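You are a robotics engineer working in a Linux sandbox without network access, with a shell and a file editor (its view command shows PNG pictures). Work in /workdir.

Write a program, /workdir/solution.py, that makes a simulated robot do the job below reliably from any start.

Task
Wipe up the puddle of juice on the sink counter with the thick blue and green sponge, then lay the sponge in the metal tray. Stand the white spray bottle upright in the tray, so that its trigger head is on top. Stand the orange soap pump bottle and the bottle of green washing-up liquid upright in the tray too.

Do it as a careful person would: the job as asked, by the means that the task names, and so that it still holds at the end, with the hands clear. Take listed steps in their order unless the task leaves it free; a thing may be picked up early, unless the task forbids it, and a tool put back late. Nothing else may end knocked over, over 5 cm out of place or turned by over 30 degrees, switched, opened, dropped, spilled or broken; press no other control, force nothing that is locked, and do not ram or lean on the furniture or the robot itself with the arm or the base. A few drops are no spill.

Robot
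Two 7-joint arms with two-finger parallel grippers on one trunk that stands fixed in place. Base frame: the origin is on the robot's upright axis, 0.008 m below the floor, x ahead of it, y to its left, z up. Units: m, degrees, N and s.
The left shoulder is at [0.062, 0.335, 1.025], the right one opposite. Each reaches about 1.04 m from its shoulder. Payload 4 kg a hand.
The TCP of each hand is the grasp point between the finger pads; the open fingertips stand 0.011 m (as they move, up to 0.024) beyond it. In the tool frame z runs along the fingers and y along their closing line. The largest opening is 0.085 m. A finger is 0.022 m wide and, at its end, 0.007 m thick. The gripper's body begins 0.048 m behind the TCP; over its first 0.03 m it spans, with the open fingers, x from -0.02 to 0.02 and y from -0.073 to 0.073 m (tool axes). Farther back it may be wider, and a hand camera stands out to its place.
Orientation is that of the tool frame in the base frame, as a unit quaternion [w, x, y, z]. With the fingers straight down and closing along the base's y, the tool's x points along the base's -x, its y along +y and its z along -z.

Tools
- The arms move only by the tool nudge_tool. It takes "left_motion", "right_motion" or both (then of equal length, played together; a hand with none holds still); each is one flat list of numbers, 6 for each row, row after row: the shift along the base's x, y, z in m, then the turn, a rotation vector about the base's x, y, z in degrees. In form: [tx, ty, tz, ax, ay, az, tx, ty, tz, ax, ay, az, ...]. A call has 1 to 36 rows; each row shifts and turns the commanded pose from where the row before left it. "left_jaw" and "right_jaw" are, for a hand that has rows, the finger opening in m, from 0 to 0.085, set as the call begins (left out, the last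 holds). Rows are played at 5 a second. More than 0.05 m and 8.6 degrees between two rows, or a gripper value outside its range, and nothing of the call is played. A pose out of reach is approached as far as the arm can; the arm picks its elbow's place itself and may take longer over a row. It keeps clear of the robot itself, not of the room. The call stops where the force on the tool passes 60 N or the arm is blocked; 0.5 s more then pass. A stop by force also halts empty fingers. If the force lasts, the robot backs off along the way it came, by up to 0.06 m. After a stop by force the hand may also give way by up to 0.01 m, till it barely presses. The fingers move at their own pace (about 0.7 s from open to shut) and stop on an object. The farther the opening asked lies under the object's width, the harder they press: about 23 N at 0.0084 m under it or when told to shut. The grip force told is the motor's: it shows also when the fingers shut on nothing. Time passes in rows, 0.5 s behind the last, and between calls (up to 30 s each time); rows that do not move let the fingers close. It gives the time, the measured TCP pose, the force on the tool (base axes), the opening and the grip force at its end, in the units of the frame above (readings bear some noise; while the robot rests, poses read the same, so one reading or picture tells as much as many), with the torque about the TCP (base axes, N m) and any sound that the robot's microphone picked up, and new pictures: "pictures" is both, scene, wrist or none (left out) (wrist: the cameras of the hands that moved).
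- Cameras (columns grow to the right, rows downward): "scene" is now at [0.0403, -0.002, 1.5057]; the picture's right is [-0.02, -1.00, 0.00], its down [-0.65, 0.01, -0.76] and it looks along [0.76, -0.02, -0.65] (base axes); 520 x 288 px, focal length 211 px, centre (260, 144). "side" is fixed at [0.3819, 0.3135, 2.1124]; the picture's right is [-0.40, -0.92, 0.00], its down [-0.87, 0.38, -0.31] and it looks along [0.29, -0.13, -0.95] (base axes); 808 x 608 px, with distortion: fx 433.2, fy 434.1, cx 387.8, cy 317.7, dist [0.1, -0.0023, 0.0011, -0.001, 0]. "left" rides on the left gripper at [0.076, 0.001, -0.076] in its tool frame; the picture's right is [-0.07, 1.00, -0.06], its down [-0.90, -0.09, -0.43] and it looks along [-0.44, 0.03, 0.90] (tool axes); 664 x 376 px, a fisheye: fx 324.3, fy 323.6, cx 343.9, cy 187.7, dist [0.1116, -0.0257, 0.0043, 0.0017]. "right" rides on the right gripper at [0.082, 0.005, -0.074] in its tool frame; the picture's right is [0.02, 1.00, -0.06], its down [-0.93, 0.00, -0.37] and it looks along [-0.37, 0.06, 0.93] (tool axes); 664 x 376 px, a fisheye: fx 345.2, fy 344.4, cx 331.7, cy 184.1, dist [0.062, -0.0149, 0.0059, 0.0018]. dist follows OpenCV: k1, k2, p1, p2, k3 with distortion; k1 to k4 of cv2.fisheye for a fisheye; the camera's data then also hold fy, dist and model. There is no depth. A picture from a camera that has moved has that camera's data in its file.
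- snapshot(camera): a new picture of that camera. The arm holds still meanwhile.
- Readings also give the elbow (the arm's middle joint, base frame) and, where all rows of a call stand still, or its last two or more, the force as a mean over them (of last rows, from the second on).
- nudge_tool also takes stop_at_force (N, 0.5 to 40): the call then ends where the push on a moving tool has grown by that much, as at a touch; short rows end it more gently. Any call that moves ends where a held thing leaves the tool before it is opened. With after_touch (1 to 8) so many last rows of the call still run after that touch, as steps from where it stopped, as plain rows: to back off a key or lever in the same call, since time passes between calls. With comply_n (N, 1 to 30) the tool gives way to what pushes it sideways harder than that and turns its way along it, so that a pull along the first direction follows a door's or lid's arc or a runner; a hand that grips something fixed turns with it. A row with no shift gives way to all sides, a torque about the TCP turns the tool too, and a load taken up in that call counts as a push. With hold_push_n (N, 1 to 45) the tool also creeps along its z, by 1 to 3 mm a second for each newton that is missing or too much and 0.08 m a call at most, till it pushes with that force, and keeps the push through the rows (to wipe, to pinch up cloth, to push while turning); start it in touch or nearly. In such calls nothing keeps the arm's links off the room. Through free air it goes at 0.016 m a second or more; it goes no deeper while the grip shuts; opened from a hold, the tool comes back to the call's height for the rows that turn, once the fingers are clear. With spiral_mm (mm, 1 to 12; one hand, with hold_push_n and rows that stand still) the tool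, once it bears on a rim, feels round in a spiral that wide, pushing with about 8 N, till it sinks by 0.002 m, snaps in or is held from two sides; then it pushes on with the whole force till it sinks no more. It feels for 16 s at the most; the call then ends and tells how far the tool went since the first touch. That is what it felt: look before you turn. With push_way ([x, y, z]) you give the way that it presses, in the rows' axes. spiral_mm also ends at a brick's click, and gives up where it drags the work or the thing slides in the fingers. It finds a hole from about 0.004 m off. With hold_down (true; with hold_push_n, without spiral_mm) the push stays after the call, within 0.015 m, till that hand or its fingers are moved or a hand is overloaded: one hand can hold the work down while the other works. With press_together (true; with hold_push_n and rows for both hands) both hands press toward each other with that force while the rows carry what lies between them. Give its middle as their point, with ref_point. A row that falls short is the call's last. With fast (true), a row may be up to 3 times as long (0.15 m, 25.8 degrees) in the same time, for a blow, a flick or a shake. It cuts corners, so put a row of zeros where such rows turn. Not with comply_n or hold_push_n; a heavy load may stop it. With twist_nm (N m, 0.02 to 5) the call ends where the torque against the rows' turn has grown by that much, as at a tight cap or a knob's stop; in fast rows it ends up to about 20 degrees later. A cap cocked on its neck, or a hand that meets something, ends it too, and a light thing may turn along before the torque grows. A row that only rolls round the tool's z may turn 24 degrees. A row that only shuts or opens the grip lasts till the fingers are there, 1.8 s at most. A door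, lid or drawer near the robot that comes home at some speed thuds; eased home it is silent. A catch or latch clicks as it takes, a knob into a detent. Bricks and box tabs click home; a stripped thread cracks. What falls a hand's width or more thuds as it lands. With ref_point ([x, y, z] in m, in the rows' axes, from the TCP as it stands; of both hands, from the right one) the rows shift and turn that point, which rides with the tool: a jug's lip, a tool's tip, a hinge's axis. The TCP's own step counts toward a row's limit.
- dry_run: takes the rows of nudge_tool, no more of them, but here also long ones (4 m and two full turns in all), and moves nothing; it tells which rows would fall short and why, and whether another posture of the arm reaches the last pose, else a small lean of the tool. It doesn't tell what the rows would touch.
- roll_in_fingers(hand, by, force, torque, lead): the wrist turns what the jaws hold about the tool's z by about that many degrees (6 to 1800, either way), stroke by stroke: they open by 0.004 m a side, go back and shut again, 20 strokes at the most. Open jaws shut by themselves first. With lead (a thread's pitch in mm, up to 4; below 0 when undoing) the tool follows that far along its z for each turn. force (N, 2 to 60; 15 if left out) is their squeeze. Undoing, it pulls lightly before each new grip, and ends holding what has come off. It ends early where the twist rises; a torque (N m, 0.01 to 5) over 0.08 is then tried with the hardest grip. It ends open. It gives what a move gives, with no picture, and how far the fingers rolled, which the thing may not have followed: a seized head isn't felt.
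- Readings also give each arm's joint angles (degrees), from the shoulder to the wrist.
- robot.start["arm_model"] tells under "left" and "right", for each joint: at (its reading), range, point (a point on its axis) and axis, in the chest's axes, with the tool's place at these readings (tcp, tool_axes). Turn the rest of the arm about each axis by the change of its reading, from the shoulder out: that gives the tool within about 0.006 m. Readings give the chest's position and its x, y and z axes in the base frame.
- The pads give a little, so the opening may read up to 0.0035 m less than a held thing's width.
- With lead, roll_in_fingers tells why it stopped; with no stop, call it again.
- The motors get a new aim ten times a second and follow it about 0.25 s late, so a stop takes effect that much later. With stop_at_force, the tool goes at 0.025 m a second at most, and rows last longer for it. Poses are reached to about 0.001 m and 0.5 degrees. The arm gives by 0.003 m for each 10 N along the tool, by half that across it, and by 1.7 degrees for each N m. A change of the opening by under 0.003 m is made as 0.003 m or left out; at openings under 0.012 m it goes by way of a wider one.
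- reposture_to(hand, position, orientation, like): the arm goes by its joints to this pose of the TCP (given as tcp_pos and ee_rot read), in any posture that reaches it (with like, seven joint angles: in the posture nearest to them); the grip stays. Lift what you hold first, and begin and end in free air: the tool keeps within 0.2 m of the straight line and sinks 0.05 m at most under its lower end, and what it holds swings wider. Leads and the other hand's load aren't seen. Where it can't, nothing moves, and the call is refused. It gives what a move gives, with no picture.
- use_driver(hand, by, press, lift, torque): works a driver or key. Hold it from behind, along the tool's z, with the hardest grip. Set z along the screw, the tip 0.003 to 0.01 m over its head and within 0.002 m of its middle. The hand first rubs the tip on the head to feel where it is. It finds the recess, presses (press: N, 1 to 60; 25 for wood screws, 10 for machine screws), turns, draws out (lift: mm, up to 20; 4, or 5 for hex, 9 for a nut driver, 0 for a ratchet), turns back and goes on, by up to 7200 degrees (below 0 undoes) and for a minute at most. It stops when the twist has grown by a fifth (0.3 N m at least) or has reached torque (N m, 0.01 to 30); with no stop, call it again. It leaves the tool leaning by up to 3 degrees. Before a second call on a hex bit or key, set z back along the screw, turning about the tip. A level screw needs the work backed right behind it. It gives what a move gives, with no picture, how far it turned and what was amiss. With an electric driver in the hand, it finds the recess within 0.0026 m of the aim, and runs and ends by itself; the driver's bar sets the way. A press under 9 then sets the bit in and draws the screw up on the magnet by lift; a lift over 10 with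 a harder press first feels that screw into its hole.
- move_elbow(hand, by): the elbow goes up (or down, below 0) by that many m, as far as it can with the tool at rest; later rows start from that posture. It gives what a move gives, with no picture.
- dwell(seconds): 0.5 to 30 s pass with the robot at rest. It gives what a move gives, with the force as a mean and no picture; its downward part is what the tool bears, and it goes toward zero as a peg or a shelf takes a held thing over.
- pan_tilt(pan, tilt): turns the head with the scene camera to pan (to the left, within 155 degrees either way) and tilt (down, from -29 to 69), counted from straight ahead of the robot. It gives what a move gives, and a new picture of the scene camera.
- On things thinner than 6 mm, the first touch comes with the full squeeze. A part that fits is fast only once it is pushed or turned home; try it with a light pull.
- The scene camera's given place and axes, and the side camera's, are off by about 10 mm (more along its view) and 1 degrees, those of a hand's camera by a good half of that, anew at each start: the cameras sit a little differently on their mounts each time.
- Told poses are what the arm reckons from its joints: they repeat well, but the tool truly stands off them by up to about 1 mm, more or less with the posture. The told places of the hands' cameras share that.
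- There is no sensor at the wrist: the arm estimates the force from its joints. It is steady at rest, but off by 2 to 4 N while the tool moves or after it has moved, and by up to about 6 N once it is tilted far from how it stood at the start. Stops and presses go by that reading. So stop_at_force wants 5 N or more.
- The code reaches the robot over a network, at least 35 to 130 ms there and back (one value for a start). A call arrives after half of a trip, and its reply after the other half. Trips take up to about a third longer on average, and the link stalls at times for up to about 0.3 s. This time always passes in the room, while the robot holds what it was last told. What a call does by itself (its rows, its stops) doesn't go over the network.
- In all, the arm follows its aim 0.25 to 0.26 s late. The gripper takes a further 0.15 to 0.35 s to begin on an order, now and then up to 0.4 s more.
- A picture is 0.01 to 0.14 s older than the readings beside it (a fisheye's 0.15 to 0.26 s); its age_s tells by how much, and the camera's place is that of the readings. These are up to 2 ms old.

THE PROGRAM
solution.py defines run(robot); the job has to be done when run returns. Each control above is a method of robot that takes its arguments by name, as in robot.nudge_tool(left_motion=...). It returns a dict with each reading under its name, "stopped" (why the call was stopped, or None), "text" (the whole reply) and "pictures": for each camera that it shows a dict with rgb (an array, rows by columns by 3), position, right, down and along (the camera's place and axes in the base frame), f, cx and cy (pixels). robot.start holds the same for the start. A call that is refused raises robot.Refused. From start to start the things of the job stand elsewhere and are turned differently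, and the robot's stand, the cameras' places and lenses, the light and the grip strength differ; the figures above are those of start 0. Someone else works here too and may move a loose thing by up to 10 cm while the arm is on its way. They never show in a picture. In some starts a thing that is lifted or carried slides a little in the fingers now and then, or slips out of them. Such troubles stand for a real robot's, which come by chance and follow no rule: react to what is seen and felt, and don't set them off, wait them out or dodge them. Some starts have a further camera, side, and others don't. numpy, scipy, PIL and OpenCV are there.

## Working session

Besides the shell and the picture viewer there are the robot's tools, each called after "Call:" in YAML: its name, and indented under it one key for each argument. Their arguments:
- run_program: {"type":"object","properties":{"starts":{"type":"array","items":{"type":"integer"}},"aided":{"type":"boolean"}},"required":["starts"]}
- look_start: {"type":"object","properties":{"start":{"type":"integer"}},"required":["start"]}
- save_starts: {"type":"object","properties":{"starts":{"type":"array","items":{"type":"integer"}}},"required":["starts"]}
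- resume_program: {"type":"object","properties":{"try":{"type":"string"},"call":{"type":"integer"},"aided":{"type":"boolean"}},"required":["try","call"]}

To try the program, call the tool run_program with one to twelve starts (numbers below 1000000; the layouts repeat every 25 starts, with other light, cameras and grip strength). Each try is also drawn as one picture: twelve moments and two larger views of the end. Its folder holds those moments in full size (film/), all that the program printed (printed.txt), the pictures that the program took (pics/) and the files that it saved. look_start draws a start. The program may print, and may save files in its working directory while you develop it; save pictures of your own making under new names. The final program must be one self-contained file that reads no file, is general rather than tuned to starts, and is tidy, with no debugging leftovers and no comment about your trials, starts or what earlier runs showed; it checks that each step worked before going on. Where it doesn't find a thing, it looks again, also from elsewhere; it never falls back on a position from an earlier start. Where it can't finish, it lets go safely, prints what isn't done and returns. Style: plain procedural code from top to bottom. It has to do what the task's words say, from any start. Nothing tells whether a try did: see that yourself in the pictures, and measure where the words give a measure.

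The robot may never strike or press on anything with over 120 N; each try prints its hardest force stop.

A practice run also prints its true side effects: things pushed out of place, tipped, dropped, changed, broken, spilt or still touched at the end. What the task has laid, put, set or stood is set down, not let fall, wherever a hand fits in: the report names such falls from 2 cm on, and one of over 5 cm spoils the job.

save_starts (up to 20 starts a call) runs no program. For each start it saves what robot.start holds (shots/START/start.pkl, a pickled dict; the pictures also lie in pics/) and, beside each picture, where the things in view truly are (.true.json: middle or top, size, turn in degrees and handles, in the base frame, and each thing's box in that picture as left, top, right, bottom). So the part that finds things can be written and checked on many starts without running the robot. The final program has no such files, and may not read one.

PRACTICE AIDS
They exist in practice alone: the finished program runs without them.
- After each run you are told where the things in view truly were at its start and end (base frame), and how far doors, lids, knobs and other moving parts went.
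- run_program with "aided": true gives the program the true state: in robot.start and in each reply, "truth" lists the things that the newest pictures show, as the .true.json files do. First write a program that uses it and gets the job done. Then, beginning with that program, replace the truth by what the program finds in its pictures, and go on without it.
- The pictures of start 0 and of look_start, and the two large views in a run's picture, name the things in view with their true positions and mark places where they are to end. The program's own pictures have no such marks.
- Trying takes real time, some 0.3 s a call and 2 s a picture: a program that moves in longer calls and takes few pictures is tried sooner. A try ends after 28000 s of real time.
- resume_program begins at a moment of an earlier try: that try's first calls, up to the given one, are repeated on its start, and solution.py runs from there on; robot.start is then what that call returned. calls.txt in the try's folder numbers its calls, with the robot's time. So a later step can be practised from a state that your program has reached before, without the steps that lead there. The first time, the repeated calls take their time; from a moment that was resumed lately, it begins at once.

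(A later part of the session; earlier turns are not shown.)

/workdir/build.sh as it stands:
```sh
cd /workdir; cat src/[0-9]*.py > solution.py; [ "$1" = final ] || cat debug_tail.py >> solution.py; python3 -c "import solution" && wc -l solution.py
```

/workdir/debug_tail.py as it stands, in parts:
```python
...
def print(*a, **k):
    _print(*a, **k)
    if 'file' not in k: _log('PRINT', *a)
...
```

```bash
cd /workdir && cat src/60_act.py src/70_job.py
```

```text
# ---------------------------------------------------------------- moving and looking

# The hand's place as heading and distance from its shoulder, its pitch, and its turn toward the middle.
LOOKOUTS = ((25, 0.36, 36, 15), (-15, 0.5, 48, 5), (25, 0.58, 50, 20), (30, 0.45, 45, -25))


def rows(poses):
    return [float(value) for first, second in zip(poses, poses[1:])
            for value in (*(second - first)[:3, 3], *turn_between(first, second))]


def move(world, hand, path, pace=0.045, **options):
    """Moves a hand through some poses at so many metres a row. Tells whether it was stopped."""
    motion = rows(steps([tool_pose(world.reading, hand), *path], pace, min(8, 1 + 160 * pace))) + [0.0] * 6
    for first in range(0, len(motion), 6 * 36):
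        world.reading = world.robot.nudge_tool(**{hand + "_motion": motion[first:first + 6 * 36]}, **options)
        if world.reading["stopped"]:
            return True
    return False


def go(world, hand, path, pace=0.045, **options):
    """A move that has to arrive."""
    if move(world, hand, path, pace, **options):
        raise RuntimeError(world.reading["stopped"])
    if length((tool_pose(world.reading, hand) - path[-1])[:3, 3]) > 0.012:
        raise RuntimeError("the " + hand + " hand didn't get where it was sent")


def set_jaw(world, hand, opening):
    """Opens or shuts the fingers, and gives the opening that they reach."""
    world.reading = world.robot.nudge_tool(**{hand + "_motion": [0.0] * 6, hand + "_jaw": float(opening)})
    return world.reading[hand + "_width"]


def lookout(world, hand, station=0):
    """One of the poses high over the counter from which the hand's camera overlooks the work."""
    outward, reach, pitch, inward = LOOKOUTS[station]
    side, shoulder = SIDE[hand], world.arms[hand].shoulder
    return pose(shoulder + reach * direction(world.facing + side * outward) + 0.42 * UP,
                tool_axes(world.facing - side * inward, pitch))


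def raise_elbow(world, hand):
    """Lifts the elbow if it has sunk sideways."""
    highest = wrist_and_elbow(world.arms[hand], tool_pose(world.reading, hand))[1]
    if world.reading[hand + "_elbow"][2] < highest[2] - 0.012:
        world.reading = world.robot.move_elbow(hand=hand, by=0.3)


def swing(world, hand, place):
    """Brings an empty hand from one pose high over the things to another, if possible by its
    joints, so that the elbow ends up high and the wrist unwound."""
    x, y, z, w = Rotation.from_matrix(place[:3, :3]).as_quat().tolist()
    try:
        world.reading = world.robot.reposture_to(hand=hand, position=place[:3, 3].tolist(), orientation=[w, x, y, z],
                                                 like=ready_joints(world.arms[hand], place).tolist())
    except world.robot.Refused:
        move(world, hand, [place])


def park(world, hand):
    """Takes an empty hand back to its lookout."""
    now, goal = tool_pose(world.reading, hand), lookout(world, hand)
    if length((goal - now)[:3, 3]) > 0.02:
        route = plan_route(world, hand, now, world.reading[hand + "_width"], joint_angles(world.reading, hand))
        straight_up = [shifted(now, 0.2 * UP), pose(goal[:3, 3], now[:3, :3])]
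        move(world, hand, straight_up if route.path is None else route.path)
        if tool_pose(world.reading, hand)[2, 3] > world.height + 0.36:
            swing(world, hand, goal)


def take_pictures(world, cameras=("scene",) + HANDS):
    return [make_view(world, camera, world.robot.snapshot(camera=camera)["pictures"][camera], world.reading)
            for camera in cameras]


def look(world, cameras=("scene",) + HANDS):
    if world.hold:
        world.things[world.hold.name] = tool_pose(world.reading, world.hold.hand) @ np.linalg.inv(world.hold.grip)
    return [classify(world, view) for view in take_pictures(world, cameras)]


def pictures_from(world, station):
    """Pictures that both hands take from another lookout."""
    for hand in HANDS:
        swing(world, hand, lookout(world, hand, station))
    views = take_pictures(world, HANDS)
    for hand in HANDS:
        swing(world, hand, lookout(world, hand))
    return views


def refresh(world, views):
    """Updates the things that aren't in a hand, and gives the names of those that were seen."""
    return [name for name in LIKE if name in world.things and name != TOWEL
            and not (world.hold and world.hold.name == name) and relocate(world, name, views)]


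def take_stock(world, views):
    """Finds all the things, and the puddle. What these pictures don't show is looked for from the
    other lookouts as well. A thing that none of them shows is forgotten."""
    for station in range(1, len(LOOKOUTS) + 1):
        seen, missing = refresh(world, views), []
        for name in LIKE:
            if name not in seen and not (name == TOWEL and name in world.things) and not search(world, name, views):
                missing.append(name)
        if world.puddle is None:
            world.puddle = find_puddle(world, views, 0.47 if station < len(LOOKOUTS) else 0.4)
        if station == len(LOOKOUTS) or world.puddle and set(missing) <= {TOWEL}:
            break
        views = views + [classify(world, view) for view in pictures_from(world, station)]
    for name in set(missing) - {TRAY}:
        world.things.pop(name, None)


def survey(world):
    """Raises the arms, and finds the counter and all that is on it."""
    start = world.reading
    for hand in HANDS:
        now, shoulder = tool_pose(world.reading, hand), world.arms[hand].shoulder
        lean = turn(20 * direction(heading_of(now[:3, 3] - shoulder) - 90))
        move(world, hand, [pose(shoulder, lean) @ shifted(now, -shoulder)])
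    for hand in HANDS:
        swing(world, hand, lookout(world, hand))
    world.reading = world.robot.pan_tilt(pan=world.facing, tilt=40)
    views = [make_view(world, "scene", world.reading["pictures"]["scene"], world.reading)]
    views += take_pictures(world, HANDS) + pictures_from(world, 1)
    calibrate(world, views + [make_view(world, hand, start["pictures"][hand], start) for hand in HANDS])
    find_counter(world, views)
    take_stock(world, views)


# ---------------------------------------------------------------- handling a thing

def pick(world, name, goals):
    """Takes a thing with a grasp that suits the goals, and looks at it twice more on the way in."""
    plan, before = plan_pick(world, name, goals), world.things[name]
    if plan.cost > HOPELESS:
        raise RuntimeError("there is no safe way to take the " + name)
    hand = plan.hold.hand
    swing(world, hand, plan.route[0])
    go(world, hand, plan.route, **{hand + "_jaw": plan.opening})
    for far, near in ((0.08, 0.05), (0.04, 0.02)):
        if name not in refresh(world, look(world)):
            raise RuntimeError("the " + name + " isn't where it was")
        place = world.things[name]
        if name in (SOAP, LIQUID) and tilt_of(place) < 10:
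            place = pose(place[:3, 3], before[:3, :3])
        if length((place - before)[:3, 3]) > 0.018 or length(turn_between(before, place)) > 20:
            raise RuntimeError("the " + name + " has been moved")
        arrival = place @ np.linalg.inv(before) @ plan.arrival
        go(world, hand, [backed(arrival, far), backed(arrival, near)], 0.015)
    move(world, hand, [arrival], 0.005, stop_at_force=12)
    if length((tool_pose(world.reading, hand) - arrival)[:3, 3]) > 0.008:
        raise RuntimeError("the fingers didn't get around the " + name)
    width = set_jaw(world, hand, SPONGE_SQUEEZE if name == SPONGE else 0)
    if not (grips(world, hand) and 0.018 < width < plan.hold.width + 0.015):
        raise RuntimeError("the fingers didn't close on the " + name + " as they should")
    world.hold = plan.hold


def grips(world, hand):
    """Whether the fingers press on something."""
    return world.reading[hand + "_width"] > 0.004 and world.reading[hand + "_grip_force"] > 1.5


def inspect_hold(world):
    """Checks that the thing is still in the hand and how it sits there, and updates the others.
    Gives the pictures."""
    hold = world.hold
    if not grips(world, hold.hand):
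        raise RuntimeError("the " + hold.name + " slipped out of the fingers")
    views = look(world)
    world.things[hold.name] = locate_in_hand(world, hold, views)
    hold.grip = np.linalg.inv(world.things[hold.name]) @ tool_pose(world.reading, hold.hand)
    refresh(world, views)
    return views


def next_leg(world, path):
    """The part of a carrying path up to the next halt: after the lift, before the tray's rim, or
    after a hand's breadth. Over the rim it halts only with a thing that is still being turned upright."""
    hold, path = world.hold, steps(path, 0.015, 4)
    places = path @ np.linalg.inv(hold.grip)
    lifted = level_of(hold.name, places) - world.height - LIFT
    clear = (rim_distance(world, hold.name, places) > 0.015) | (places[:, 2, 2] < 0.95)
    for index in range(2, len(path) - 3):
        if clear[index] and lifted[index] > -0.003 and (lifted[0] < -0.015 or not clear[index + 1] or index > 8):
            return path[:index + 1]
    return path


def carry(world, goals):
    """Brings the held thing gently over one of the goals, and gives that goal. The hold is
    inspected at every halt; a thing that has slid in the fingers is carried no farther."""
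    hold = world.hold
    outline = corners(SHAPES[hold.name])
    for _ in range(20):
        raise_elbow(world, hold.hand)
        now = tool_pose(world.reading, hold.hand)
        place = now @ np.linalg.inv(hold.grip)
        plan = plan_carry(world, hold, joint_angles(world.reading, hold.hand), now, goals())
        if plan.cost > HOPELESS:
            break
        if length((transform(plan.goal, outline) - transform(place, outline))[:, :2]).max() < 0.022:
            go(world, hold.hand, [shifted(plan.goal, max((place - plan.goal)[2, 3], 0.008) * UP) @ hold.grip], 0.01)
            return plan.goal
        leg = next_leg(world, plan.path)
        for stretch in np.array_split(leg, len(leg) // 15 + 1):
            raise_elbow(world, hold.hand)
            go(world, hold.hand, stretch, 0.02)
        inspect_hold(world)
        if (hold.grip - hold.taken)[2, 3] > 0.013:
            hold.taken = hold.grip
            raise RuntimeError("the " + hold.name + " has slid in the fingers")
    raise RuntimeError("there is no safe way to carry the " + hold.name)


def touch_down(world, goal):
    """Lowers the held thing onto the surface under it."""
    hold = world.hold
    if not move(world, hold.hand, [shifted(goal @ hold.grip, -0.02 * UP)], 0.004, stop_at_force=6):
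        raise RuntimeError("the " + hold.name + " didn't touch down")


def lower(world, hand, depth):
    """Lowers a hand by this much, or until it meets something, and leaves no pressure on that."""
    aim = shifted(tool_pose(world.reading, hand), -depth * UP)
    if not move(world, hand, [aim], 0.004, stop_at_force=8):
        now = tool_pose(world.reading, hand)
        if (now - aim)[2, 3] > 0.002:
            move(world, hand, [shifted(now, (now - aim)[2, 3] * UP)])


def open_wide(world, hand, name):
    """Opens the fingers around a thing as far as the others and the counter leave room."""
    now, points = tool_pose(world.reading, hand), obstacles(world, name)
    openings = np.linspace(min(world.reading[hand + "_width"] + 0.012, OPEN), OPEN, 6)
    way_out = steps([now, backed(now, 0.085)])
    costs = np.array([hand_cramp(world, hand, way_out, opening, points).max() for opening in openings])
    set_jaw(world, hand, openings[np.argmin(costs - 100 * openings * (costs < 20))])


def level_fingers(world, hand):
    """If one finger is lower than the other, eases the grip and rolls the hand level about that finger."""
    now = tool_pose(world.reading, hand)
    slope = np.degrees(np.arcsin(now[2, 1]))
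    if abs(slope) > 4:
        width = set_jaw(world, hand, min(world.reading[hand + "_width"] + 0.007, OPEN))
        finger = now[:3, 3] - np.sign(slope) * width / 2 * now[:3, 1]
        roll = turn(slope * direction(heading_of(now[:3, 1]) + 90))
        move(world, hand, [pose(finger, roll) @ shifted(now, -finger)], 0.005)


def leave_standing(world, hand, name):
    """Frees the fingers from a standing bottle, which may hang on one of them by a ledge. They sink
    a little as they open, and again as long as the bottle is seen to follow them."""
    level_fingers(world, hand)
    set_jaw(world, hand, min(world.reading[hand + "_width"] + 0.014, OPEN))
    lower(world, hand, 0.005)
    open_wide(world, hand, name)
    for _ in range(3):
        now, before = tool_pose(world.reading, hand), world.things[name]
        move(world, hand, [backed(now, 0.025)], 0.01)
        place, quality = find(world, name, look(world), before[:3, 3])
        if quality < LIKE[name] / 2 or not 0.018 < length((place - before)[:3, 3]) < 0.07:
            break
        world.things[name] = place
        lower(world, hand, 0.009 + (tool_pose(world.reading, hand) - now)[2, 3])
        aside = np.clip((place - now)[:3, 3] @ now[:3, 1], -0.03, 0.03)
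        move(world, hand, [tool_pose(world.reading, hand) @ pose((0, aside, 0))], 0.005)


def release(world, hand):
    """Opens the fingers and draws them away."""
    name, world.hold = world.hold and world.hold.name, None
    if name in BOTTLES and grips(world, hand) and tilt_of(world.things[name]) < 45:
        leave_standing(world, hand, name)
    else:
        open_wide(world, hand, name)
    move(world, hand, [backed(tool_pose(world.reading, hand), 0.06)], 0.02)


def set_down(world, goals):
    """Brings the held thing to one of the goals, and lets go once it rests there."""
    name, hand = world.hold.name, world.hold.hand
    for _ in range(3):
        goal = carry(world, goals)
        touch_down(world, goal)
        inspect_hold(world)
        place = world.things[name]
        rest = at_level(name, settled(world, name, place), level_of(name, goal))
        if length(turn_between(place, rest)) < (25 if name == SPONGE else 6) and (place - rest)[2, 3] < 0.013:
            world.things[name] = rest
            release(world, hand)
            return
    raise RuntimeError("the " + name + " doesn't come to rest")


def let_go(world):
    """After trouble: sets down what is held, and frees the fingers."""
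    if world.hold and grips(world, world.hold.hand):
        name, hand = world.hold.name, world.hold.hand
        try:
            inspect_hold(world)
            place = settled(world, name, world.things[name])
            goals = spare_goals(world, name, [place], lambda poses: 80 * length((poses - place)[:, :2, 3])
                                + 0.08 * length(turn_between(place, poses)))
            set_down(world, lambda: goals)
        except (RuntimeError, world.robot.Refused):
            lower(world, hand, 2 * LIFT)
    for hand in HANDS:
        if grips(world, hand) or world.hold and world.hold.hand == hand:
            release(world, hand)


# ---------------------------------------------------------------- the steps of the job

def needs_wiping(world):
    return world.puddle is not None and not world.puddle.gone and world.puddle.passes < PASSES


def wipe(world):
    """Takes the sponge, sets it down beside the puddle and presses it to and fro across it,
    until no juice is seen any more."""
    puddle, middle = world.puddle, world.puddle.outline.mean(0)
    end = length(puddle.outline - middle).max()
    lane = max(end - 0.025, 0.01)
    strokes = np.array([(0, -end - 0.045, 0), (0, end, 0), (lane, end, 0), (lane, -end, 0), (-lane, -end, 0),
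                        (-lane, end, 0), (0, end, 0), (0, -end, 0)])
    sweep = strokes - strokes[0]

    def goals():
        poses = pose(middle, turn_about_z(np.arange(0, 360, 15))) @ pose(strokes[0])
        on_tray = depth_in_tray(world, transform(poses[:, None] @ pose(sweep), corners(SHAPES[SPONGE])))
        return make_goals(poses, cramp(np.minimum(-on_tray.max((1, 2)), ROOM)), sweep)

    pick(world, SPONGE, goals())
    while needs_wiping(world):
        goal, hand = carry(world, goals), world.hold.hand
        above = tool_pose(world.reading, hand)
        touch_down(world, goal)
        path = shifted(tool_pose(world.reading, hand), sweep @ goal[:3, :3].T)
        if move(world, hand, path, 0.02, hold_push_n=8, push_way=[0, 0, -1]):
            raise RuntimeError(world.reading["stopped"])
        go(world, hand, [shifted(tool_pose(world.reading, hand), 0.03 * UP), above], 0.02)
        puddle.passes, puddle.gone = puddle.passes + 1, not juice_left(world, inspect_hold(world))


def put_in_tray(world, name, corner=None):
    """Takes a thing, unless it is in the hand already, and sets it down upright in the tray."""
    def goals():
        result = tray_goals(world, name, TRAY_CORNERS)
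        result.costs += 1.5 * np.resize([corner not in (None, other) for other in TRAY_CORNERS], len(result.costs))
        return result

    if not world.hold:
        pick(world, name, goals())
    set_down(world, goals)


def handy_goals(world, name):
    """Other places for a thing, near the tray: upright, or else lying close by with its top toward the wall."""
    place = world.things[name]

    def extra_cost(poses):
        tops = transform(poses, [GRASPS[name][0].grip[:3, 3]])[:, 0]
        reach = np.min([length((tops - arm.shoulder)[:, :2]) for arm in world.arms.values()], 0)
        lying = 3 + 4 * ramp(reach, 0.5, 0.7) + 2 * ramp(poses[:, :3, 2] @ world.wallward, 0.7, -0.7)
        unmoved = ramp(length((poses - place)[:, :2, 3]), 0.06, 0)
        return 10 * ramp(-depth_in_tray(world, tops), 0.15, 0.45) + 10 * unmoved + lying * (poses[:, 2, 2] < 0.5)

    return spare_goals(world, name, [upright(place), place], extra_cost)


def bring_nearer(world, name):
    """Moves a thing to where it can be taken with a better grasp."""
    goals = handy_goals(world, name)
    pick(world, name, goals)
    set_down(world, lambda: goals)


def in_tray(world, name):
    if name not in world.things or TRAY not in world.things:
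        return False
    place = world.things[name]
    return (depth_in_tray(world, transform(place, SHAPES[name][0][1])).min() > -0.004
            and (name == SPONGE or tilt_of(place) < 10))


def work(world):
    """Does the steps in their order. After each, and after any trouble, it takes stock and goes on
    with what is still to do; a thing that keeps failing waits until the others are done."""
    attempts = dict.fromkeys((SPONGE,) + BOTTLES, 0)
    while TRAY in world.things:
        wet = needs_wiping(world)
        left = [name for name in attempts if name in world.things and attempts[name] < ATTEMPTS
                and (name == SPONGE and wet or not in_tray(world, name))]
        if not left:
            break
        left = [name for name in left if attempts[name] < ATTEMPTS - 3] or left
        name = left[0]
        try:
            if name == SPONGE and wet:
                wipe(world)
                put_in_tray(world, name)
            else:
                name, corner = choose_corner(world, left if name == SOAP else [name], left)
                if corner:
                    put_in_tray(world, name, corner)
                else:
                    bring_nearer(world, name)
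        except (RuntimeError, world.robot.Refused) as trouble:
            print("Trouble:", trouble)
            let_go(world)
        attempts[name] += 1
        for hand in HANDS:
            park(world, hand)
        take_stock(world, look(world))


def run(robot):
    start = robot.start
    world = SimpleNamespace(robot=robot, reading=start, facing=start["head pan, tilt"][0], hold=None, puddle=None,
                            arms={hand: arm_from_model(start, hand) for hand in HANDS}, things={}, shapes=dict(SHAPES),
                            mounts={camera: np.eye(4) for camera in ("scene",) + HANDS}, casts={})
    survey(world)
    work(world)
    undone = [] if world.puddle and world.puddle.gone else ["the puddle isn't wiped up"]
    for name in (SPONGE,) + BOTTLES:
        if not in_tray(world, name):
            undone.append("the " + name + " isn't in the tray as asked")
    print("Not done: " + "; ".join(undone) + "." if undone else "Done.")
```

```bash
cd /workdir && bash build.sh final && tail -15 solution.py && grep -n "truth\|open(\|pickle\|import " solution.py
```

```text
1581 solution.py
        take_stock(world, look(world))


def run(robot):
    start = robot.start
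    world = SimpleNamespace(robot=robot, reading=start, facing=start["head pan, tilt"][0], hold=None, puddle=None,
                            arms={hand: arm_from_model(start, hand) for hand in HANDS}, things={}, shapes=dict(SHAPES),
                            mounts={camera: np.eye(4) for camera in ("scene",) + HANDS}, casts={})
    survey(world)
    work(world)
    undone = [] if world.puddle and world.puddle.gone else ["the puddle isn't wiped up"]
    for name in (SPONGE,) + BOTTLES:
        if not in_tray(world, name):
            undone.append("the " + name + " isn't in the tray as asked")
    print("Not done: " + "; ".join(undone) + "." if undone else "Done.")
7:from types import SimpleNamespace
9:import cv2
10:import numpy as np
11:from scipy import ndimage
12:from scipy.spatial import cKDTree
13:from scipy.spatial.transform import Rotation
```

Call:
run_program:
  starts: [20,21,22,23,24,108,109,110,111,112,113,114]

```text
start 20: the program ran to its end; ended at 282 s after 229 calls; force stops 0; side effects: none; picture: runs/034_start20/film.png
truly, at the start (base frame, m): sponge middle [0.547, 0.485, 0.943]; baking tray middle [0.683, -0.097, 0.939], turned 123.0 degrees; spray bottle middle [0.487, -0.573, 1.062], turned -58.0 degrees; hand soap bottle middle [0.983, -0.106, 0.996], turned 145.0 degrees; washing-up liquid bottle middle [0.794, 0.379, 1.028], turned -89.0 degrees; spray bottle trigger middle [0.468, -0.542, 1.152], turned to -0.0 degrees (shut 0.0, open 20.0)
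truly, at the end (base frame, m): sponge middle [0.581, -0.047, 0.947]; baking tray middle [0.683, -0.097, 0.939], turned 123.0 degrees; spray bottle middle [0.763, -0.179, 1.066], turned 16.0 degrees; hand soap bottle middle [0.661, -0.213, 1.0], turned 120.0 degrees; washing-up liquid bottle middle [0.663, 0.032, 1.032], turned -105.0 degrees
truly, parts that move: spray bottle trigger turns from 0 (shut) to 20 (open) degrees: -0 at the start, -0 to -0 on the way, -0 at the end; hand soap pump slides from 0 (shut) to 12 (open) mm: -0 at the start, -0 to -0 on the way, -0 at the end; hanging paper towel turns from 0 (shut) to 50 (open) degrees: -0 at the start, -0 to -0 on the way, -0 at the end
Done.

start 21: the program ran to its end; ended at 277 s after 246 calls; force stops 0; side effects: none; picture: runs/034_start21/film.png
truly, at the start (base frame, m): sponge middle [0.518, 0.406, 0.93]; baking tray middle [0.696, 0.098, 0.926], turned 175.0 degrees; spray bottle middle [0.607, -0.636, 1.048], turned -139.0 degrees; hand soap bottle middle [0.909, -0.182, 0.982], turned -55.0 degrees; washing-up liquid bottle middle [0.832, 0.312, 1.015], turned -109.0 degrees
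truly, at the end (base frame, m): sponge middle [0.583, 0.165, 0.934]; baking tray middle [0.696, 0.098, 0.926], turned 175.0 degrees; spray bottle middle [0.565, 0.039, 1.052], turned -50.0 degrees; hand soap bottle middle [0.817, 0.004, 0.986], turned -37.0 degrees; washing-up liquid bottle middle [0.83, 0.152, 1.019], turned 33.0 degrees
truly, parts that move: spray bottle trigger turns from 0 (shut) to 20 (open) degrees: -0 at the start, -0 to -0 on the way, -0 at the end; hanging paper towel turns from 0 (shut) to 50 (open) degrees: -0 at the start, -0 to -0 on the way, -0 at the end; hand soap pump slides from 0 (shut) to 12 (open) mm: -0 at the start, -0 to -0 on the way, -0 at the end
Trouble: stopped in row 5 (left hand): the held thing left the tool; the commanded pose is now the measured one
Done.

start 22: the program ran to its end; ended at 263 s after 213 calls; force stops 0; side effects: none; picture: runs/034_start22/film.png
truly, at the start (base frame, m): sponge middle [0.787, 0.402, 0.932]; baking tray middle [0.591, 0.062, 0.928], turned 106.0 degrees; spray bottle middle [0.482, -0.611, 1.051], turned -101.0 degrees; hand soap bottle middle [0.849, 0.034, 0.985], turned 11.0 degrees; washing-up liquid bottle middle [0.97, 0.303, 1.017], turned 77.0 degrees
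truly, at the end (base frame, m): sponge middle [0.507, 0.141, 0.937]; baking tray middle [0.591, 0.062, 0.928], turned 106.0 degrees; spray bottle middle [0.569, -0.074, 1.055], turned -3.0 degrees; hand soap bottle middle [0.69, -0.049, 0.989], turned -43.0 degrees; washing-up liquid bottle middle [0.616, 0.2, 1.022], turned 34.0 degrees; washing-up liquid cap middle [0.616, 0.2, 1.115], turned 34.0 degrees
truly, parts that move: spray bottle trigger turns from 0 (shut) to 20 (open) degrees: -0 at the start, -0 to -0 on the way, -0 at the end; hand soap pump slides from 0 (shut) to 12 (open) mm: -0 at the start, -0 to -0 on the way, -0 at the end; hanging paper towel turns from 0 (shut) to 50 (open) degrees: -0 at the start, -0 to -0 on the way, -0 at the end
Done.

start 23: the program ran to its end; ended at 246 s after 218 calls; force stops 0; side effects: none; picture: runs/034_start23/film.png
truly, at the start (base frame, m): sponge middle [0.697, 0.292, 0.942]; baking tray middle [0.592, -0.038, 0.938], turned 6.0 degrees; spray bottle middle [0.609, -0.395, 1.06], turned -139.0 degrees; hand soap bottle middle [0.833, -0.082, 0.994], turned 176.0 degrees; washing-up liquid bottle middle [0.956, 0.148, 1.027], turned 74.0 degrees; spray bottle trigger middle [0.637, -0.371, 1.15], turned to -0.0 degrees (shut 0.0, open 20.0)
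truly, at the end (base frame, m): sponge middle [0.5, 0.002, 0.946]; baking tray middle [0.59, -0.038, 0.938], turned 6.0 degrees; spray bottle middle [0.505, -0.109, 1.065], turned -175.0 degrees; hand soap bottle middle [0.719, -0.11, 0.998], turned -173.0 degrees; washing-up liquid bottle middle [0.696, 0.026, 1.031], turned 76.0 degrees
truly, parts that move: spray bottle trigger turns from 0 (shut) to 20 (open) degrees: -0 at the start, -0 to -0 on the way, -0 at the end; hand soap pump slides from 0 (shut) to 12 (open) mm: -0 at the start, -0 to 0.7 on the way, -0 at the end; hanging paper towel turns from 0 (shut) to 50 (open) degrees: -0 at the start, -0 to -0 on the way, -0 at the end
Trouble: the soap bottle has slid in the fingers
Done.

start 24: the program ran to its end; ended at 249 s after 212 calls; force stops 0; side effects: none; picture: runs/034_start24/film.png
truly, at the start (base frame, m): sponge middle [0.557, 0.284, 0.943]; baking tray middle [0.687, -0.169, 0.939], turned -146.0 degrees; spray bottle middle [0.507, -0.669, 1.061], turned 101.0 degrees; hand soap bottle middle [0.994, -0.015, 0.995], turned -13.0 degrees; washing-up liquid bottle middle [0.789, 0.245, 1.027], turned 55.0 degrees
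truly, at the end (base frame, m): sponge middle [0.555, -0.182, 0.947]; baking tray middle [0.687, -0.169, 0.939], turned -146.0 degrees; spray bottle middle [0.63, -0.291, 1.066], turned -176.0 degrees; hand soap bottle middle [0.836, -0.155, 0.999], turned -28.0 degrees; washing-up liquid bottle middle [0.727, -0.033, 1.032], turned 35.0 degrees
truly, parts that move: spray bottle trigger turns from 0 (shut) to 20 (open) degrees: -0 at the start, -0 to -0 on the way, -0 at the end; hand soap pump slides from 0 (shut) to 12 (open) mm: -0 at the start, -0 to -0 on the way, -0 at the end; hanging paper towel turns from 0 (shut) to 50 (open) degrees: -0 at the start, -0 to -0 on the way, -0 at the end
Done.

start 108: the program ran to its end; ended at 264 s after 205 calls; force stops 0; side effects: none; picture: runs/034_start108/film.png
truly, at the start (base frame, m): sponge middle [0.489, 0.48, 0.944]; baking tray middle [0.644, 0.116, 0.94], turned -179.0 degrees; spray bottle middle [0.65, -0.226, 1.062], turned -99.0 degrees; hand soap bottle middle [0.935, -0.008, 0.996], turned 123.0 degrees; washing-up liquid bottle middle [0.927, 0.346, 1.029], turned 54.0 degrees; spray bottle trigger middle [0.656, -0.189, 1.153], turned to -0.0 degrees (shut 0.0, open 20.0)
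truly, at the end (base frame, m): sponge middle [0.534, 0.17, 0.948]; baking tray middle [0.644, 0.116, 0.94], turned -179.0 degrees; spray bottle middle [0.767, 0.062, 1.066], turned -103.0 degrees; hand soap bottle middle [0.52, 0.03, 1.001], turned 163.0 degrees; washing-up liquid bottle middle [0.758, 0.191, 1.033], turned 29.0 degrees
truly, parts that move: spray bottle trigger turns from 0 (shut) to 20 (open) degrees: -0 at the start, -0 to -0 on the way, -0 at the end; hanging paper towel turns from 0 (shut) to 50 (open) degrees: -0 at the start, -0 to -0 on the way, -0 at the end; hand soap pump slides from 0 (shut) to 12 (open) mm: -0 at the start, -0 to -0 on the way, -0 at the end
Done.

start 109: the program ran to its end; ended at 334 s after 266 calls; force stops 0; side effects: none; picture: runs/034_start109/film.png
truly, at the start (base frame, m): sponge middle [0.758, 0.562, 0.936]; baking tray middle [0.622, -0.048, 0.933], turned 30.0 degrees; spray bottle middle [0.723, -0.358, 1.055], turned 84.0 degrees; hand soap bottle middle [0.951, -0.061, 0.989], turned -138.0 degrees; washing-up liquid bottle middle [0.797, 0.383, 1.022], turned -82.0 degrees
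truly, at the end (base frame, m): sponge middle [0.498, -0.064, 0.941]; baking tray middle [0.622, -0.048, 0.933], turned 30.0 degrees; spray bottle middle [0.756, -0.029, 1.059], turned 118.0 degrees; hand soap bottle middle [0.543, -0.184, 0.994], turned -127.0 degrees; washing-up liquid bottle middle [0.682, 0.078, 1.026], turned -118.0 degrees
truly, parts that move: spray bottle trigger turns from 0 (shut) to 20 (open) degrees: -0 at the start, -0 to -0 on the way, -0 at the end; swivel spout turns from -74 (shut) to 0 (open) degrees: 0 at the start, 0 to 0 on the way, 0 at the end; hand soap pump slides from 0 (shut) to 12 (open) mm: -0 at the start, -0 to -0 on the way, -0 at the end; hanging paper towel turns from 0 (shut) to 50 (open) degrees: -0 at the start, -0 to -0 on the way, -0 at the end
Trouble: the soap bottle has slid in the fingers
Trouble: the soap bottle has slid in the fingers
Done.

start 110: the program ran to its end; ended at 312 s after 260 calls; force stops 0; side effects: none; picture: runs/034_start110/film.png
truly, at the start (base frame, m): sponge middle [0.791, 0.451, 0.933]; baking tray middle [0.654, -0.088, 0.93], turned 74.0 degrees; spray bottle middle [0.517, -0.479, 1.051], turned -56.0 degrees; hand soap bottle middle [1.004, 0.084, 0.985], turned 76.0 degrees; washing-up liquid bottle middle [0.845, 0.303, 1.018], turned 20.0 degrees; spray bottle trigger middle [0.496, -0.449, 1.142], turned to -0.0 degrees (shut 0.0, open 20.0)
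truly, at the end (base frame, m): sponge middle [0.621, 0.033, 0.937]; baking tray middle [0.654, -0.088, 0.93], turned 74.0 degrees; spray bottle middle [0.555, -0.202, 1.056], turned -18.0 degrees; hand soap bottle middle [0.708, -0.193, 0.99], turned 12.0 degrees; washing-up liquid bottle middle [0.758, -0.016, 1.022], turned 39.0 degrees
truly, parts that move: spray bottle trigger turns from 0 (shut) to 20 (open) degrees: -0 at the start, -0 to -0 on the way, -0 at the end; hand soap pump slides from 0 (shut) to 12 (open) mm: -0 at the start, -0 to -0 on the way, -0 at the end; hanging paper towel turns from 0 (shut) to 50 (open) degrees: -0 at the start, -0 to -0 on the way, -0 at the end
Trouble: the sponge has slid in the fingers
Done.

start 111: the program ran to its end; ended at 280 s after 223 calls; force stops 0; side effects: none; picture: runs/034_start111/film.png
truly, at the start (base frame, m): sponge middle [0.763, -0.019, 0.932]; baking tray middle [0.514, -0.372, 0.929], turned -47.0 degrees; spray bottle middle [0.246, -0.663, 1.05], turned 154.0 degrees; hand soap bottle middle [0.641, -0.816, 0.984], turned -95.0 degrees; washing-up liquid bottle middle [0.845, -0.512, 1.017], turned -153.0 degrees; spray bottle trigger middle [0.279, -0.679, 1.141], turned to -0.0 degrees (shut 0.0, open 20.0)
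truly, at the end (base frame, m): sponge middle [0.468, -0.245, 0.937]; baking tray middle [0.514, -0.372, 0.929], turned -47.0 degrees; spray bottle middle [0.382, -0.36, 1.056], turned 145.0 degrees; hand soap bottle middle [0.666, -0.417, 0.989], turned -43.0 degrees; washing-up liquid bottle middle [0.543, -0.528, 1.021], turned -144.0 degrees; spray bottle trigger middle [0.413, -0.381, 1.146], turned to -0.0 degrees (shut 0.0, open 20.0)
truly, parts that move: spray bottle trigger turns from 0 (shut) to 20 (open) degrees: -0 at the start, -0 to -0 on the way, -0 at the end; hanging paper towel turns from 0 (shut) to 50 (open) degrees: -0 at the start, -0 to -0 on the way, -0 at the end; hand soap pump slides from 0 (shut) to 12 (open) mm: -0 at the start, -0 to -0 on the way, -0 at the end
Done.

start 112: the program ran to its end; ended at 293 s after 231 calls; force stops 0; side effects: none; picture: runs/034_start112/film.png
truly, at the start (base frame, m): sponge middle [0.602, 0.441, 0.941]; baking tray middle [0.679, -0.156, 0.937], turned 89.0 degrees; spray bottle middle [0.574, -0.48, 1.06], turned 77.0 degrees; hand soap bottle middle [0.928, -0.084, 0.994], turned -135.0 degrees; washing-up liquid bottle middle [0.832, 0.293, 1.026], turned 105.0 degrees; spray bottle trigger middle [0.566, -0.515, 1.15], turned to -0.0 degrees (shut 0.0, open 20.0)
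truly, at the end (base frame, m): sponge middle [0.618, -0.071, 0.945]; baking tray middle [0.679, -0.156, 0.937], turned 89.0 degrees; spray bottle middle [0.741, -0.256, 1.063], turned 102.0 degrees; hand soap bottle middle [0.601, -0.267, 0.998], turned -171.0 degrees; washing-up liquid bottle middle [0.737, -0.046, 1.03], turned 54.0 degrees
truly, parts that move: spray bottle trigger turns from 0 (shut) to 20 (open) degrees: -0 at the start, -0 to -0 on the way, -0 at the end; hand soap pump slides from 0 (shut) to 12 (open) mm: -0 at the start, -0 to -0 on the way, -0 at the end; hanging paper towel turns from 0 (shut) to 50 (open) degrees: -0 at the start, -0 to -0 on the way, -0 at the end
Done.

start 113: the program ran to its end; ended at 294 s after 258 calls; force stops 0; side effects: none; picture: runs/034_start113/film.png
truly, at the start (base frame, m): sponge middle [0.751, 0.532, 0.944]; baking tray middle [0.648, -0.133, 0.941], turned -175.0 degrees; spray bottle middle [0.67, -0.457, 1.063], turned -35.0 degrees; hand soap bottle middle [0.958, 0.265, 0.997], turned 144.0 degrees; washing-up liquid bottle middle [0.754, 0.389, 1.029], turned -27.0 degrees; spray bottle trigger middle [0.64, -0.436, 1.153], turned to -0.0 degrees (shut 0.0, open 20.0)
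truly, at the end (base frame, m): sponge middle [0.527, -0.103, 0.949]; baking tray middle [0.648, -0.133, 0.941], turned -175.0 degrees; spray bottle middle [0.751, -0.203, 1.067], turned 4.0 degrees; hand soap bottle middle [0.763, -0.043, 1.001], turned 149.0 degrees; washing-up liquid bottle middle [0.524, -0.24, 1.034], turned -26.0 degrees; washing-up liquid cap middle [0.524, -0.24, 1.127], turned -26.0 degrees
truly, parts that move: spray bottle trigger turns from 0 (shut) to 20 (open) degrees: -0 at the start, -0 to -0 on the way, -0 at the end; hand soap pump slides from 0 (shut) to 12 (open) mm: -0 at the start, -0 to -0 on the way, -0 at the end; swivel spout turns from -74 (shut) to 0 (open) degrees: 0 at the start, 0 to 0 on the way, 0 at the end; hanging paper towel turns from 0 (shut) to 50 (open) degrees: -0 at the start, -0 to -0 on the way, -0 at the end
Done.

start 114: the program ran to its end; ended at 270 s after 215 calls; force stops 0; side effects: none; picture: runs/034_start114/film.png
truly, at the start (base frame, m): sponge middle [0.589, 0.59, 0.929]; baking tray middle [0.724, -0.007, 0.926], turned 83.0 degrees; spray bottle middle [0.469, -0.593, 1.048], turned 101.0 degrees; hand soap bottle middle [0.921, -0.18, 0.982], turned -106.0 degrees; washing-up liquid bottle middle [0.835, 0.465, 1.014], turned 35.0 degrees
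truly, at the end (base frame, m): sponge middle [0.667, 0.11, 0.933]; baking tray middle [0.724, -0.007, 0.926], turned 83.0 degrees; spray bottle middle [0.647, -0.137, 1.052], turned 158.0 degrees; hand soap bottle middle [0.795, -0.155, 0.986], turned -74.0 degrees; washing-up liquid bottle middle [0.817, 0.105, 1.019], turned 50.0 degrees
truly, parts that move: spray bottle trigger turns from 0 (shut) to 20 (open) degrees: -0 at the start, -0 to -0 on the way, -0 at the end; hand soap pump slides from 0 (shut) to 12 (open) mm: -0 at the start, -0 to -0 on the way, -0 at the end; hanging paper towel turns from 0 (shut) to 50 (open) degrees: -0 at the start, -0 to -0 on the way, -0 at the end
Done.
```

```bash
cd /workdir && cat > chk34.py <<'E'
import numpy as np
# start: tray(x,y,z,turn), sponge, spray, soap, liquid (x,y,z,turn), start z of each
D={
20:((.683,-.097,.939,123),(.581,-.047,.947,None,.943),(.763,-.179,1.066,16,1.062),(.661,-.213,1.0,120,.996),(.663,.032,1.032,-105,1.028)),
21:((.696,.098,.926,175),(.583,.165,.934,None,.93),(.565,.039,1.052,-50,1.048),(.817,.004,.986,-37,.982),(.83,.152,1.019,33,1.015)),
22:((.591,.062,.928,106),(.507,.141,.937,None,.932),(.569,-.074,1.055,-3,1.051),(.69,-.049,.989,-43,.985),(.616,.2,1.022,34,1.017)),
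23:((.59,-.038,.938,6),(.5,.002,.946,None,.942),(.505,-.109,1.065,-175,1.06),(.719,-.11,.998,-173,.994),(.696,.026,1.031,76,1.027)),
24:((.687,-.169,.939,-146),(.555,-.182,.947,None,.943),(.63,-.291,1.066,-176,1.061),(.836,-.155,.999,-28,.995),(.727,-.033,1.032,35,1.027)),
108:((.644,.116,.94,-179),(.534,.17,.948,None,.944),(.767,.062,1.066,-103,1.062),(.52,.03,1.001,163,.996),(.758,.191,1.033,29,1.029)),
109:((.622,-.048,.933,30),(.498,-.064,.941,None,.936),(.756,-.029,1.059,118,1.055),(.543,-.184,.994,-127,.989),(.682,.078,1.026,-118,1.022)),
110:((.654,-.088,.93,74),(.621,.033,.937,None,.933),(.555,-.202,1.056,-18,1.051),(.708,-.193,.99,12,.985),(.758,-.016,1.022,39,1.018)),
111:((.514,-.372,.929,-47),(.468,-.245,.937,None,.932),(.382,-.36,1.056,145,1.05),(.666,-.417,.989,-43,.984),(.543,-.528,1.021,-144,1.017)),
112:((.679,-.156,.937,89),(.618,-.071,.945,None,.941),(.741,-.256,1.063,102,1.06),(.601,-.267,.998,-171,.994),(.737,-.046,1.03,54,1.026)),
113:((.648,-.133,.941,-175),(.527,-.103,.949,None,.944),(.751,-.203,1.067,4,1.063),(.763,-.043,1.001,149,.997),(.524,-.24,1.034,-26,1.029)),
114:((.724,-.007,.926,83),(.667,.11,.933,None,.929),(.647,-.137,1.052,158,1.048),(.795,-.155,.986,-74,.982),(.817,.105,1.019,50,1.014))}
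for s,(t,*th) in D.items():
    a=np.radians(t[3]);R=np.array([[np.cos(a),np.sin(a)],[-np.sin(a),np.cos(a)]])
    print(s,*["%s inside %3.0f mm dz %+.0f |"%(n,1000*(np.array([.18,.13])-abs(R@(np.array(p[:2])-t[:2]))).min(),1000*(p[2]-p[4])) for n,p in zip(("sponge","spray","soap","liquid"),th)])
E
python3 chk34.py; ls runs/034_start20 runs/034_start20/film
```

```text
20 sponge inside  72 mm dz +4 | spray inside  68 mm dz +4 | soap inside  48 mm dz +4 | liquid inside  61 mm dz +4 |
21 sponge inside  62 mm dz +4 | spray inside  55 mm dz +4 | soap inside  47 mm dz +4 | liquid inside  51 mm dz +4 |
22 sponge inside  71 mm dz +5 | spray inside  55 mm dz +4 | soap inside  46 mm dz +4 | liquid inside  54 mm dz +5 |
23 sponge inside  81 mm dz +4 | spray inside  68 mm dz +5 | soap inside  45 mm dz +4 | liquid inside  68 mm dz +4 |
24 sponge inside  63 mm dz +4 | spray inside  61 mm dz +5 | soap inside  49 mm dz +4 | liquid inside  40 mm dz +5 |
108 sponge inside  71 mm dz +4 | spray inside  58 mm dz +4 | soap inside  46 mm dz +5 | liquid inside  57 mm dz +4 |
109 sponge inside  65 mm dz +5 | spray inside  54 mm dz +4 | soap inside  44 mm dz +5 | liquid inside  51 mm dz +4 |
110 sponge inside  65 mm dz +4 | spray inside  43 mm dz +5 | soap inside  49 mm dz +5 | liquid inside  50 mm dz +4 |
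111 sponge inside  56 mm dz +5 | spray inside  42 mm dz +6 | soap inside  43 mm dz +5 | liquid inside  45 mm dz +4 |
112 sponge inside  68 mm dz +4 | spray inside  66 mm dz +3 | soap inside  54 mm dz +4 | liquid inside  69 mm dz +4 |
113 sponge inside  62 mm dz +5 | spray inside  51 mm dz +4 | soap inside  50 mm dz +4 | liquid inside  34 mm dz +5 |
114 sponge inside  59 mm dz +4 | spray inside  42 mm dz +4 | soap inside  41 mm dz +4 | liquid inside  51 mm dz +5 |
runs/034_start20:
calls.txt
film
film.png
pics
printed.txt
solution.py

runs/034_start20/film:
00_0s.png
01_50s.png
02_80s.png
03_100s.png
04_121s.png
05_143s.png
06_188s.png
07_211s.png
08_240s.png
09_253s.png
10_267s.png
11_282s.png
```

View /workdir/runs/034_start21/film.png

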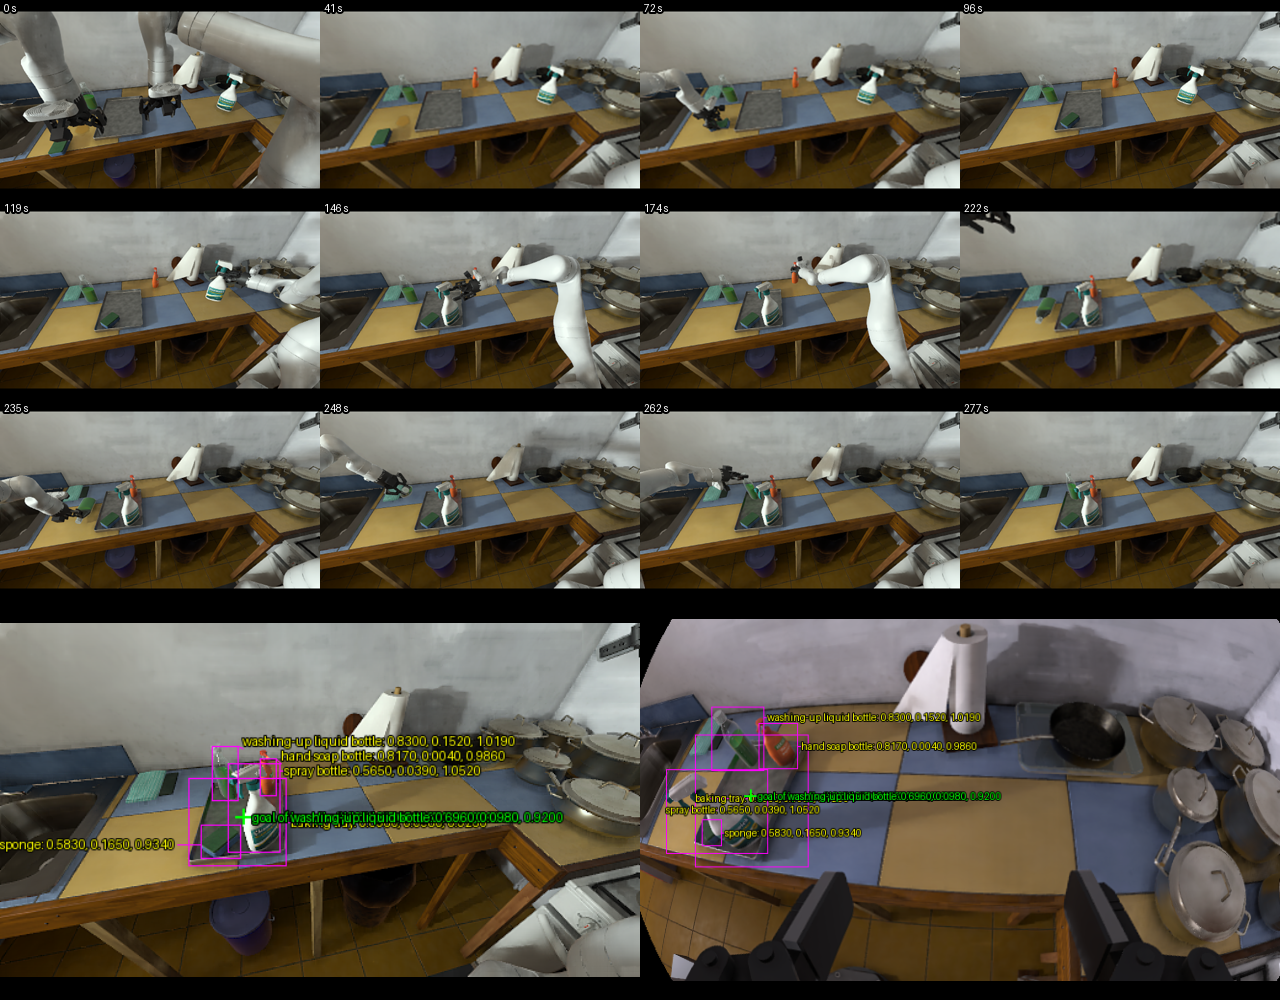

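```bash
cd /workdir && ls runs/034_start20/pics | head -20; cat > m34.py <<'E'
import cv2,glob,json,numpy as np,sys
import solution as M
starts=[20,21,22,23,24,108,109,110,111,112,113,114]
tiles=[]
for s in starts:
    fs=sorted(glob.glob(f"runs/034_start{s}/pics/*_left.png"))
    # first lookout picture and the last one are from the same pose
    first=[f for f in fs if not f.split('/')[-1].startswith('000')][0]
    a,b=cv2.imread(first),cv2.imread(fs[-1])
    t=np.hstack([a,b]);cv2.putText(t,str(s),(5,25),0,0.9,(0,255,255),2)
    tiles.append(t)
for k in range(3):
    cv2.imwrite(f"v/m34_{k}.png",np.vstack(tiles[4*k:4*k+4]))
E
python3 m34.py
```

```text
000_left.json
000_left.png
000_right.json
000_right.png
000_scene.json
000_scene.png
000_side.json
000_side.png
007_scene.json
007_scene.png
008_left.json
008_left.png
009_right.json
009_right.png
013_left.json
013_left.png
014_right.json
014_right.png
021_scene.json
021_scene.png
```

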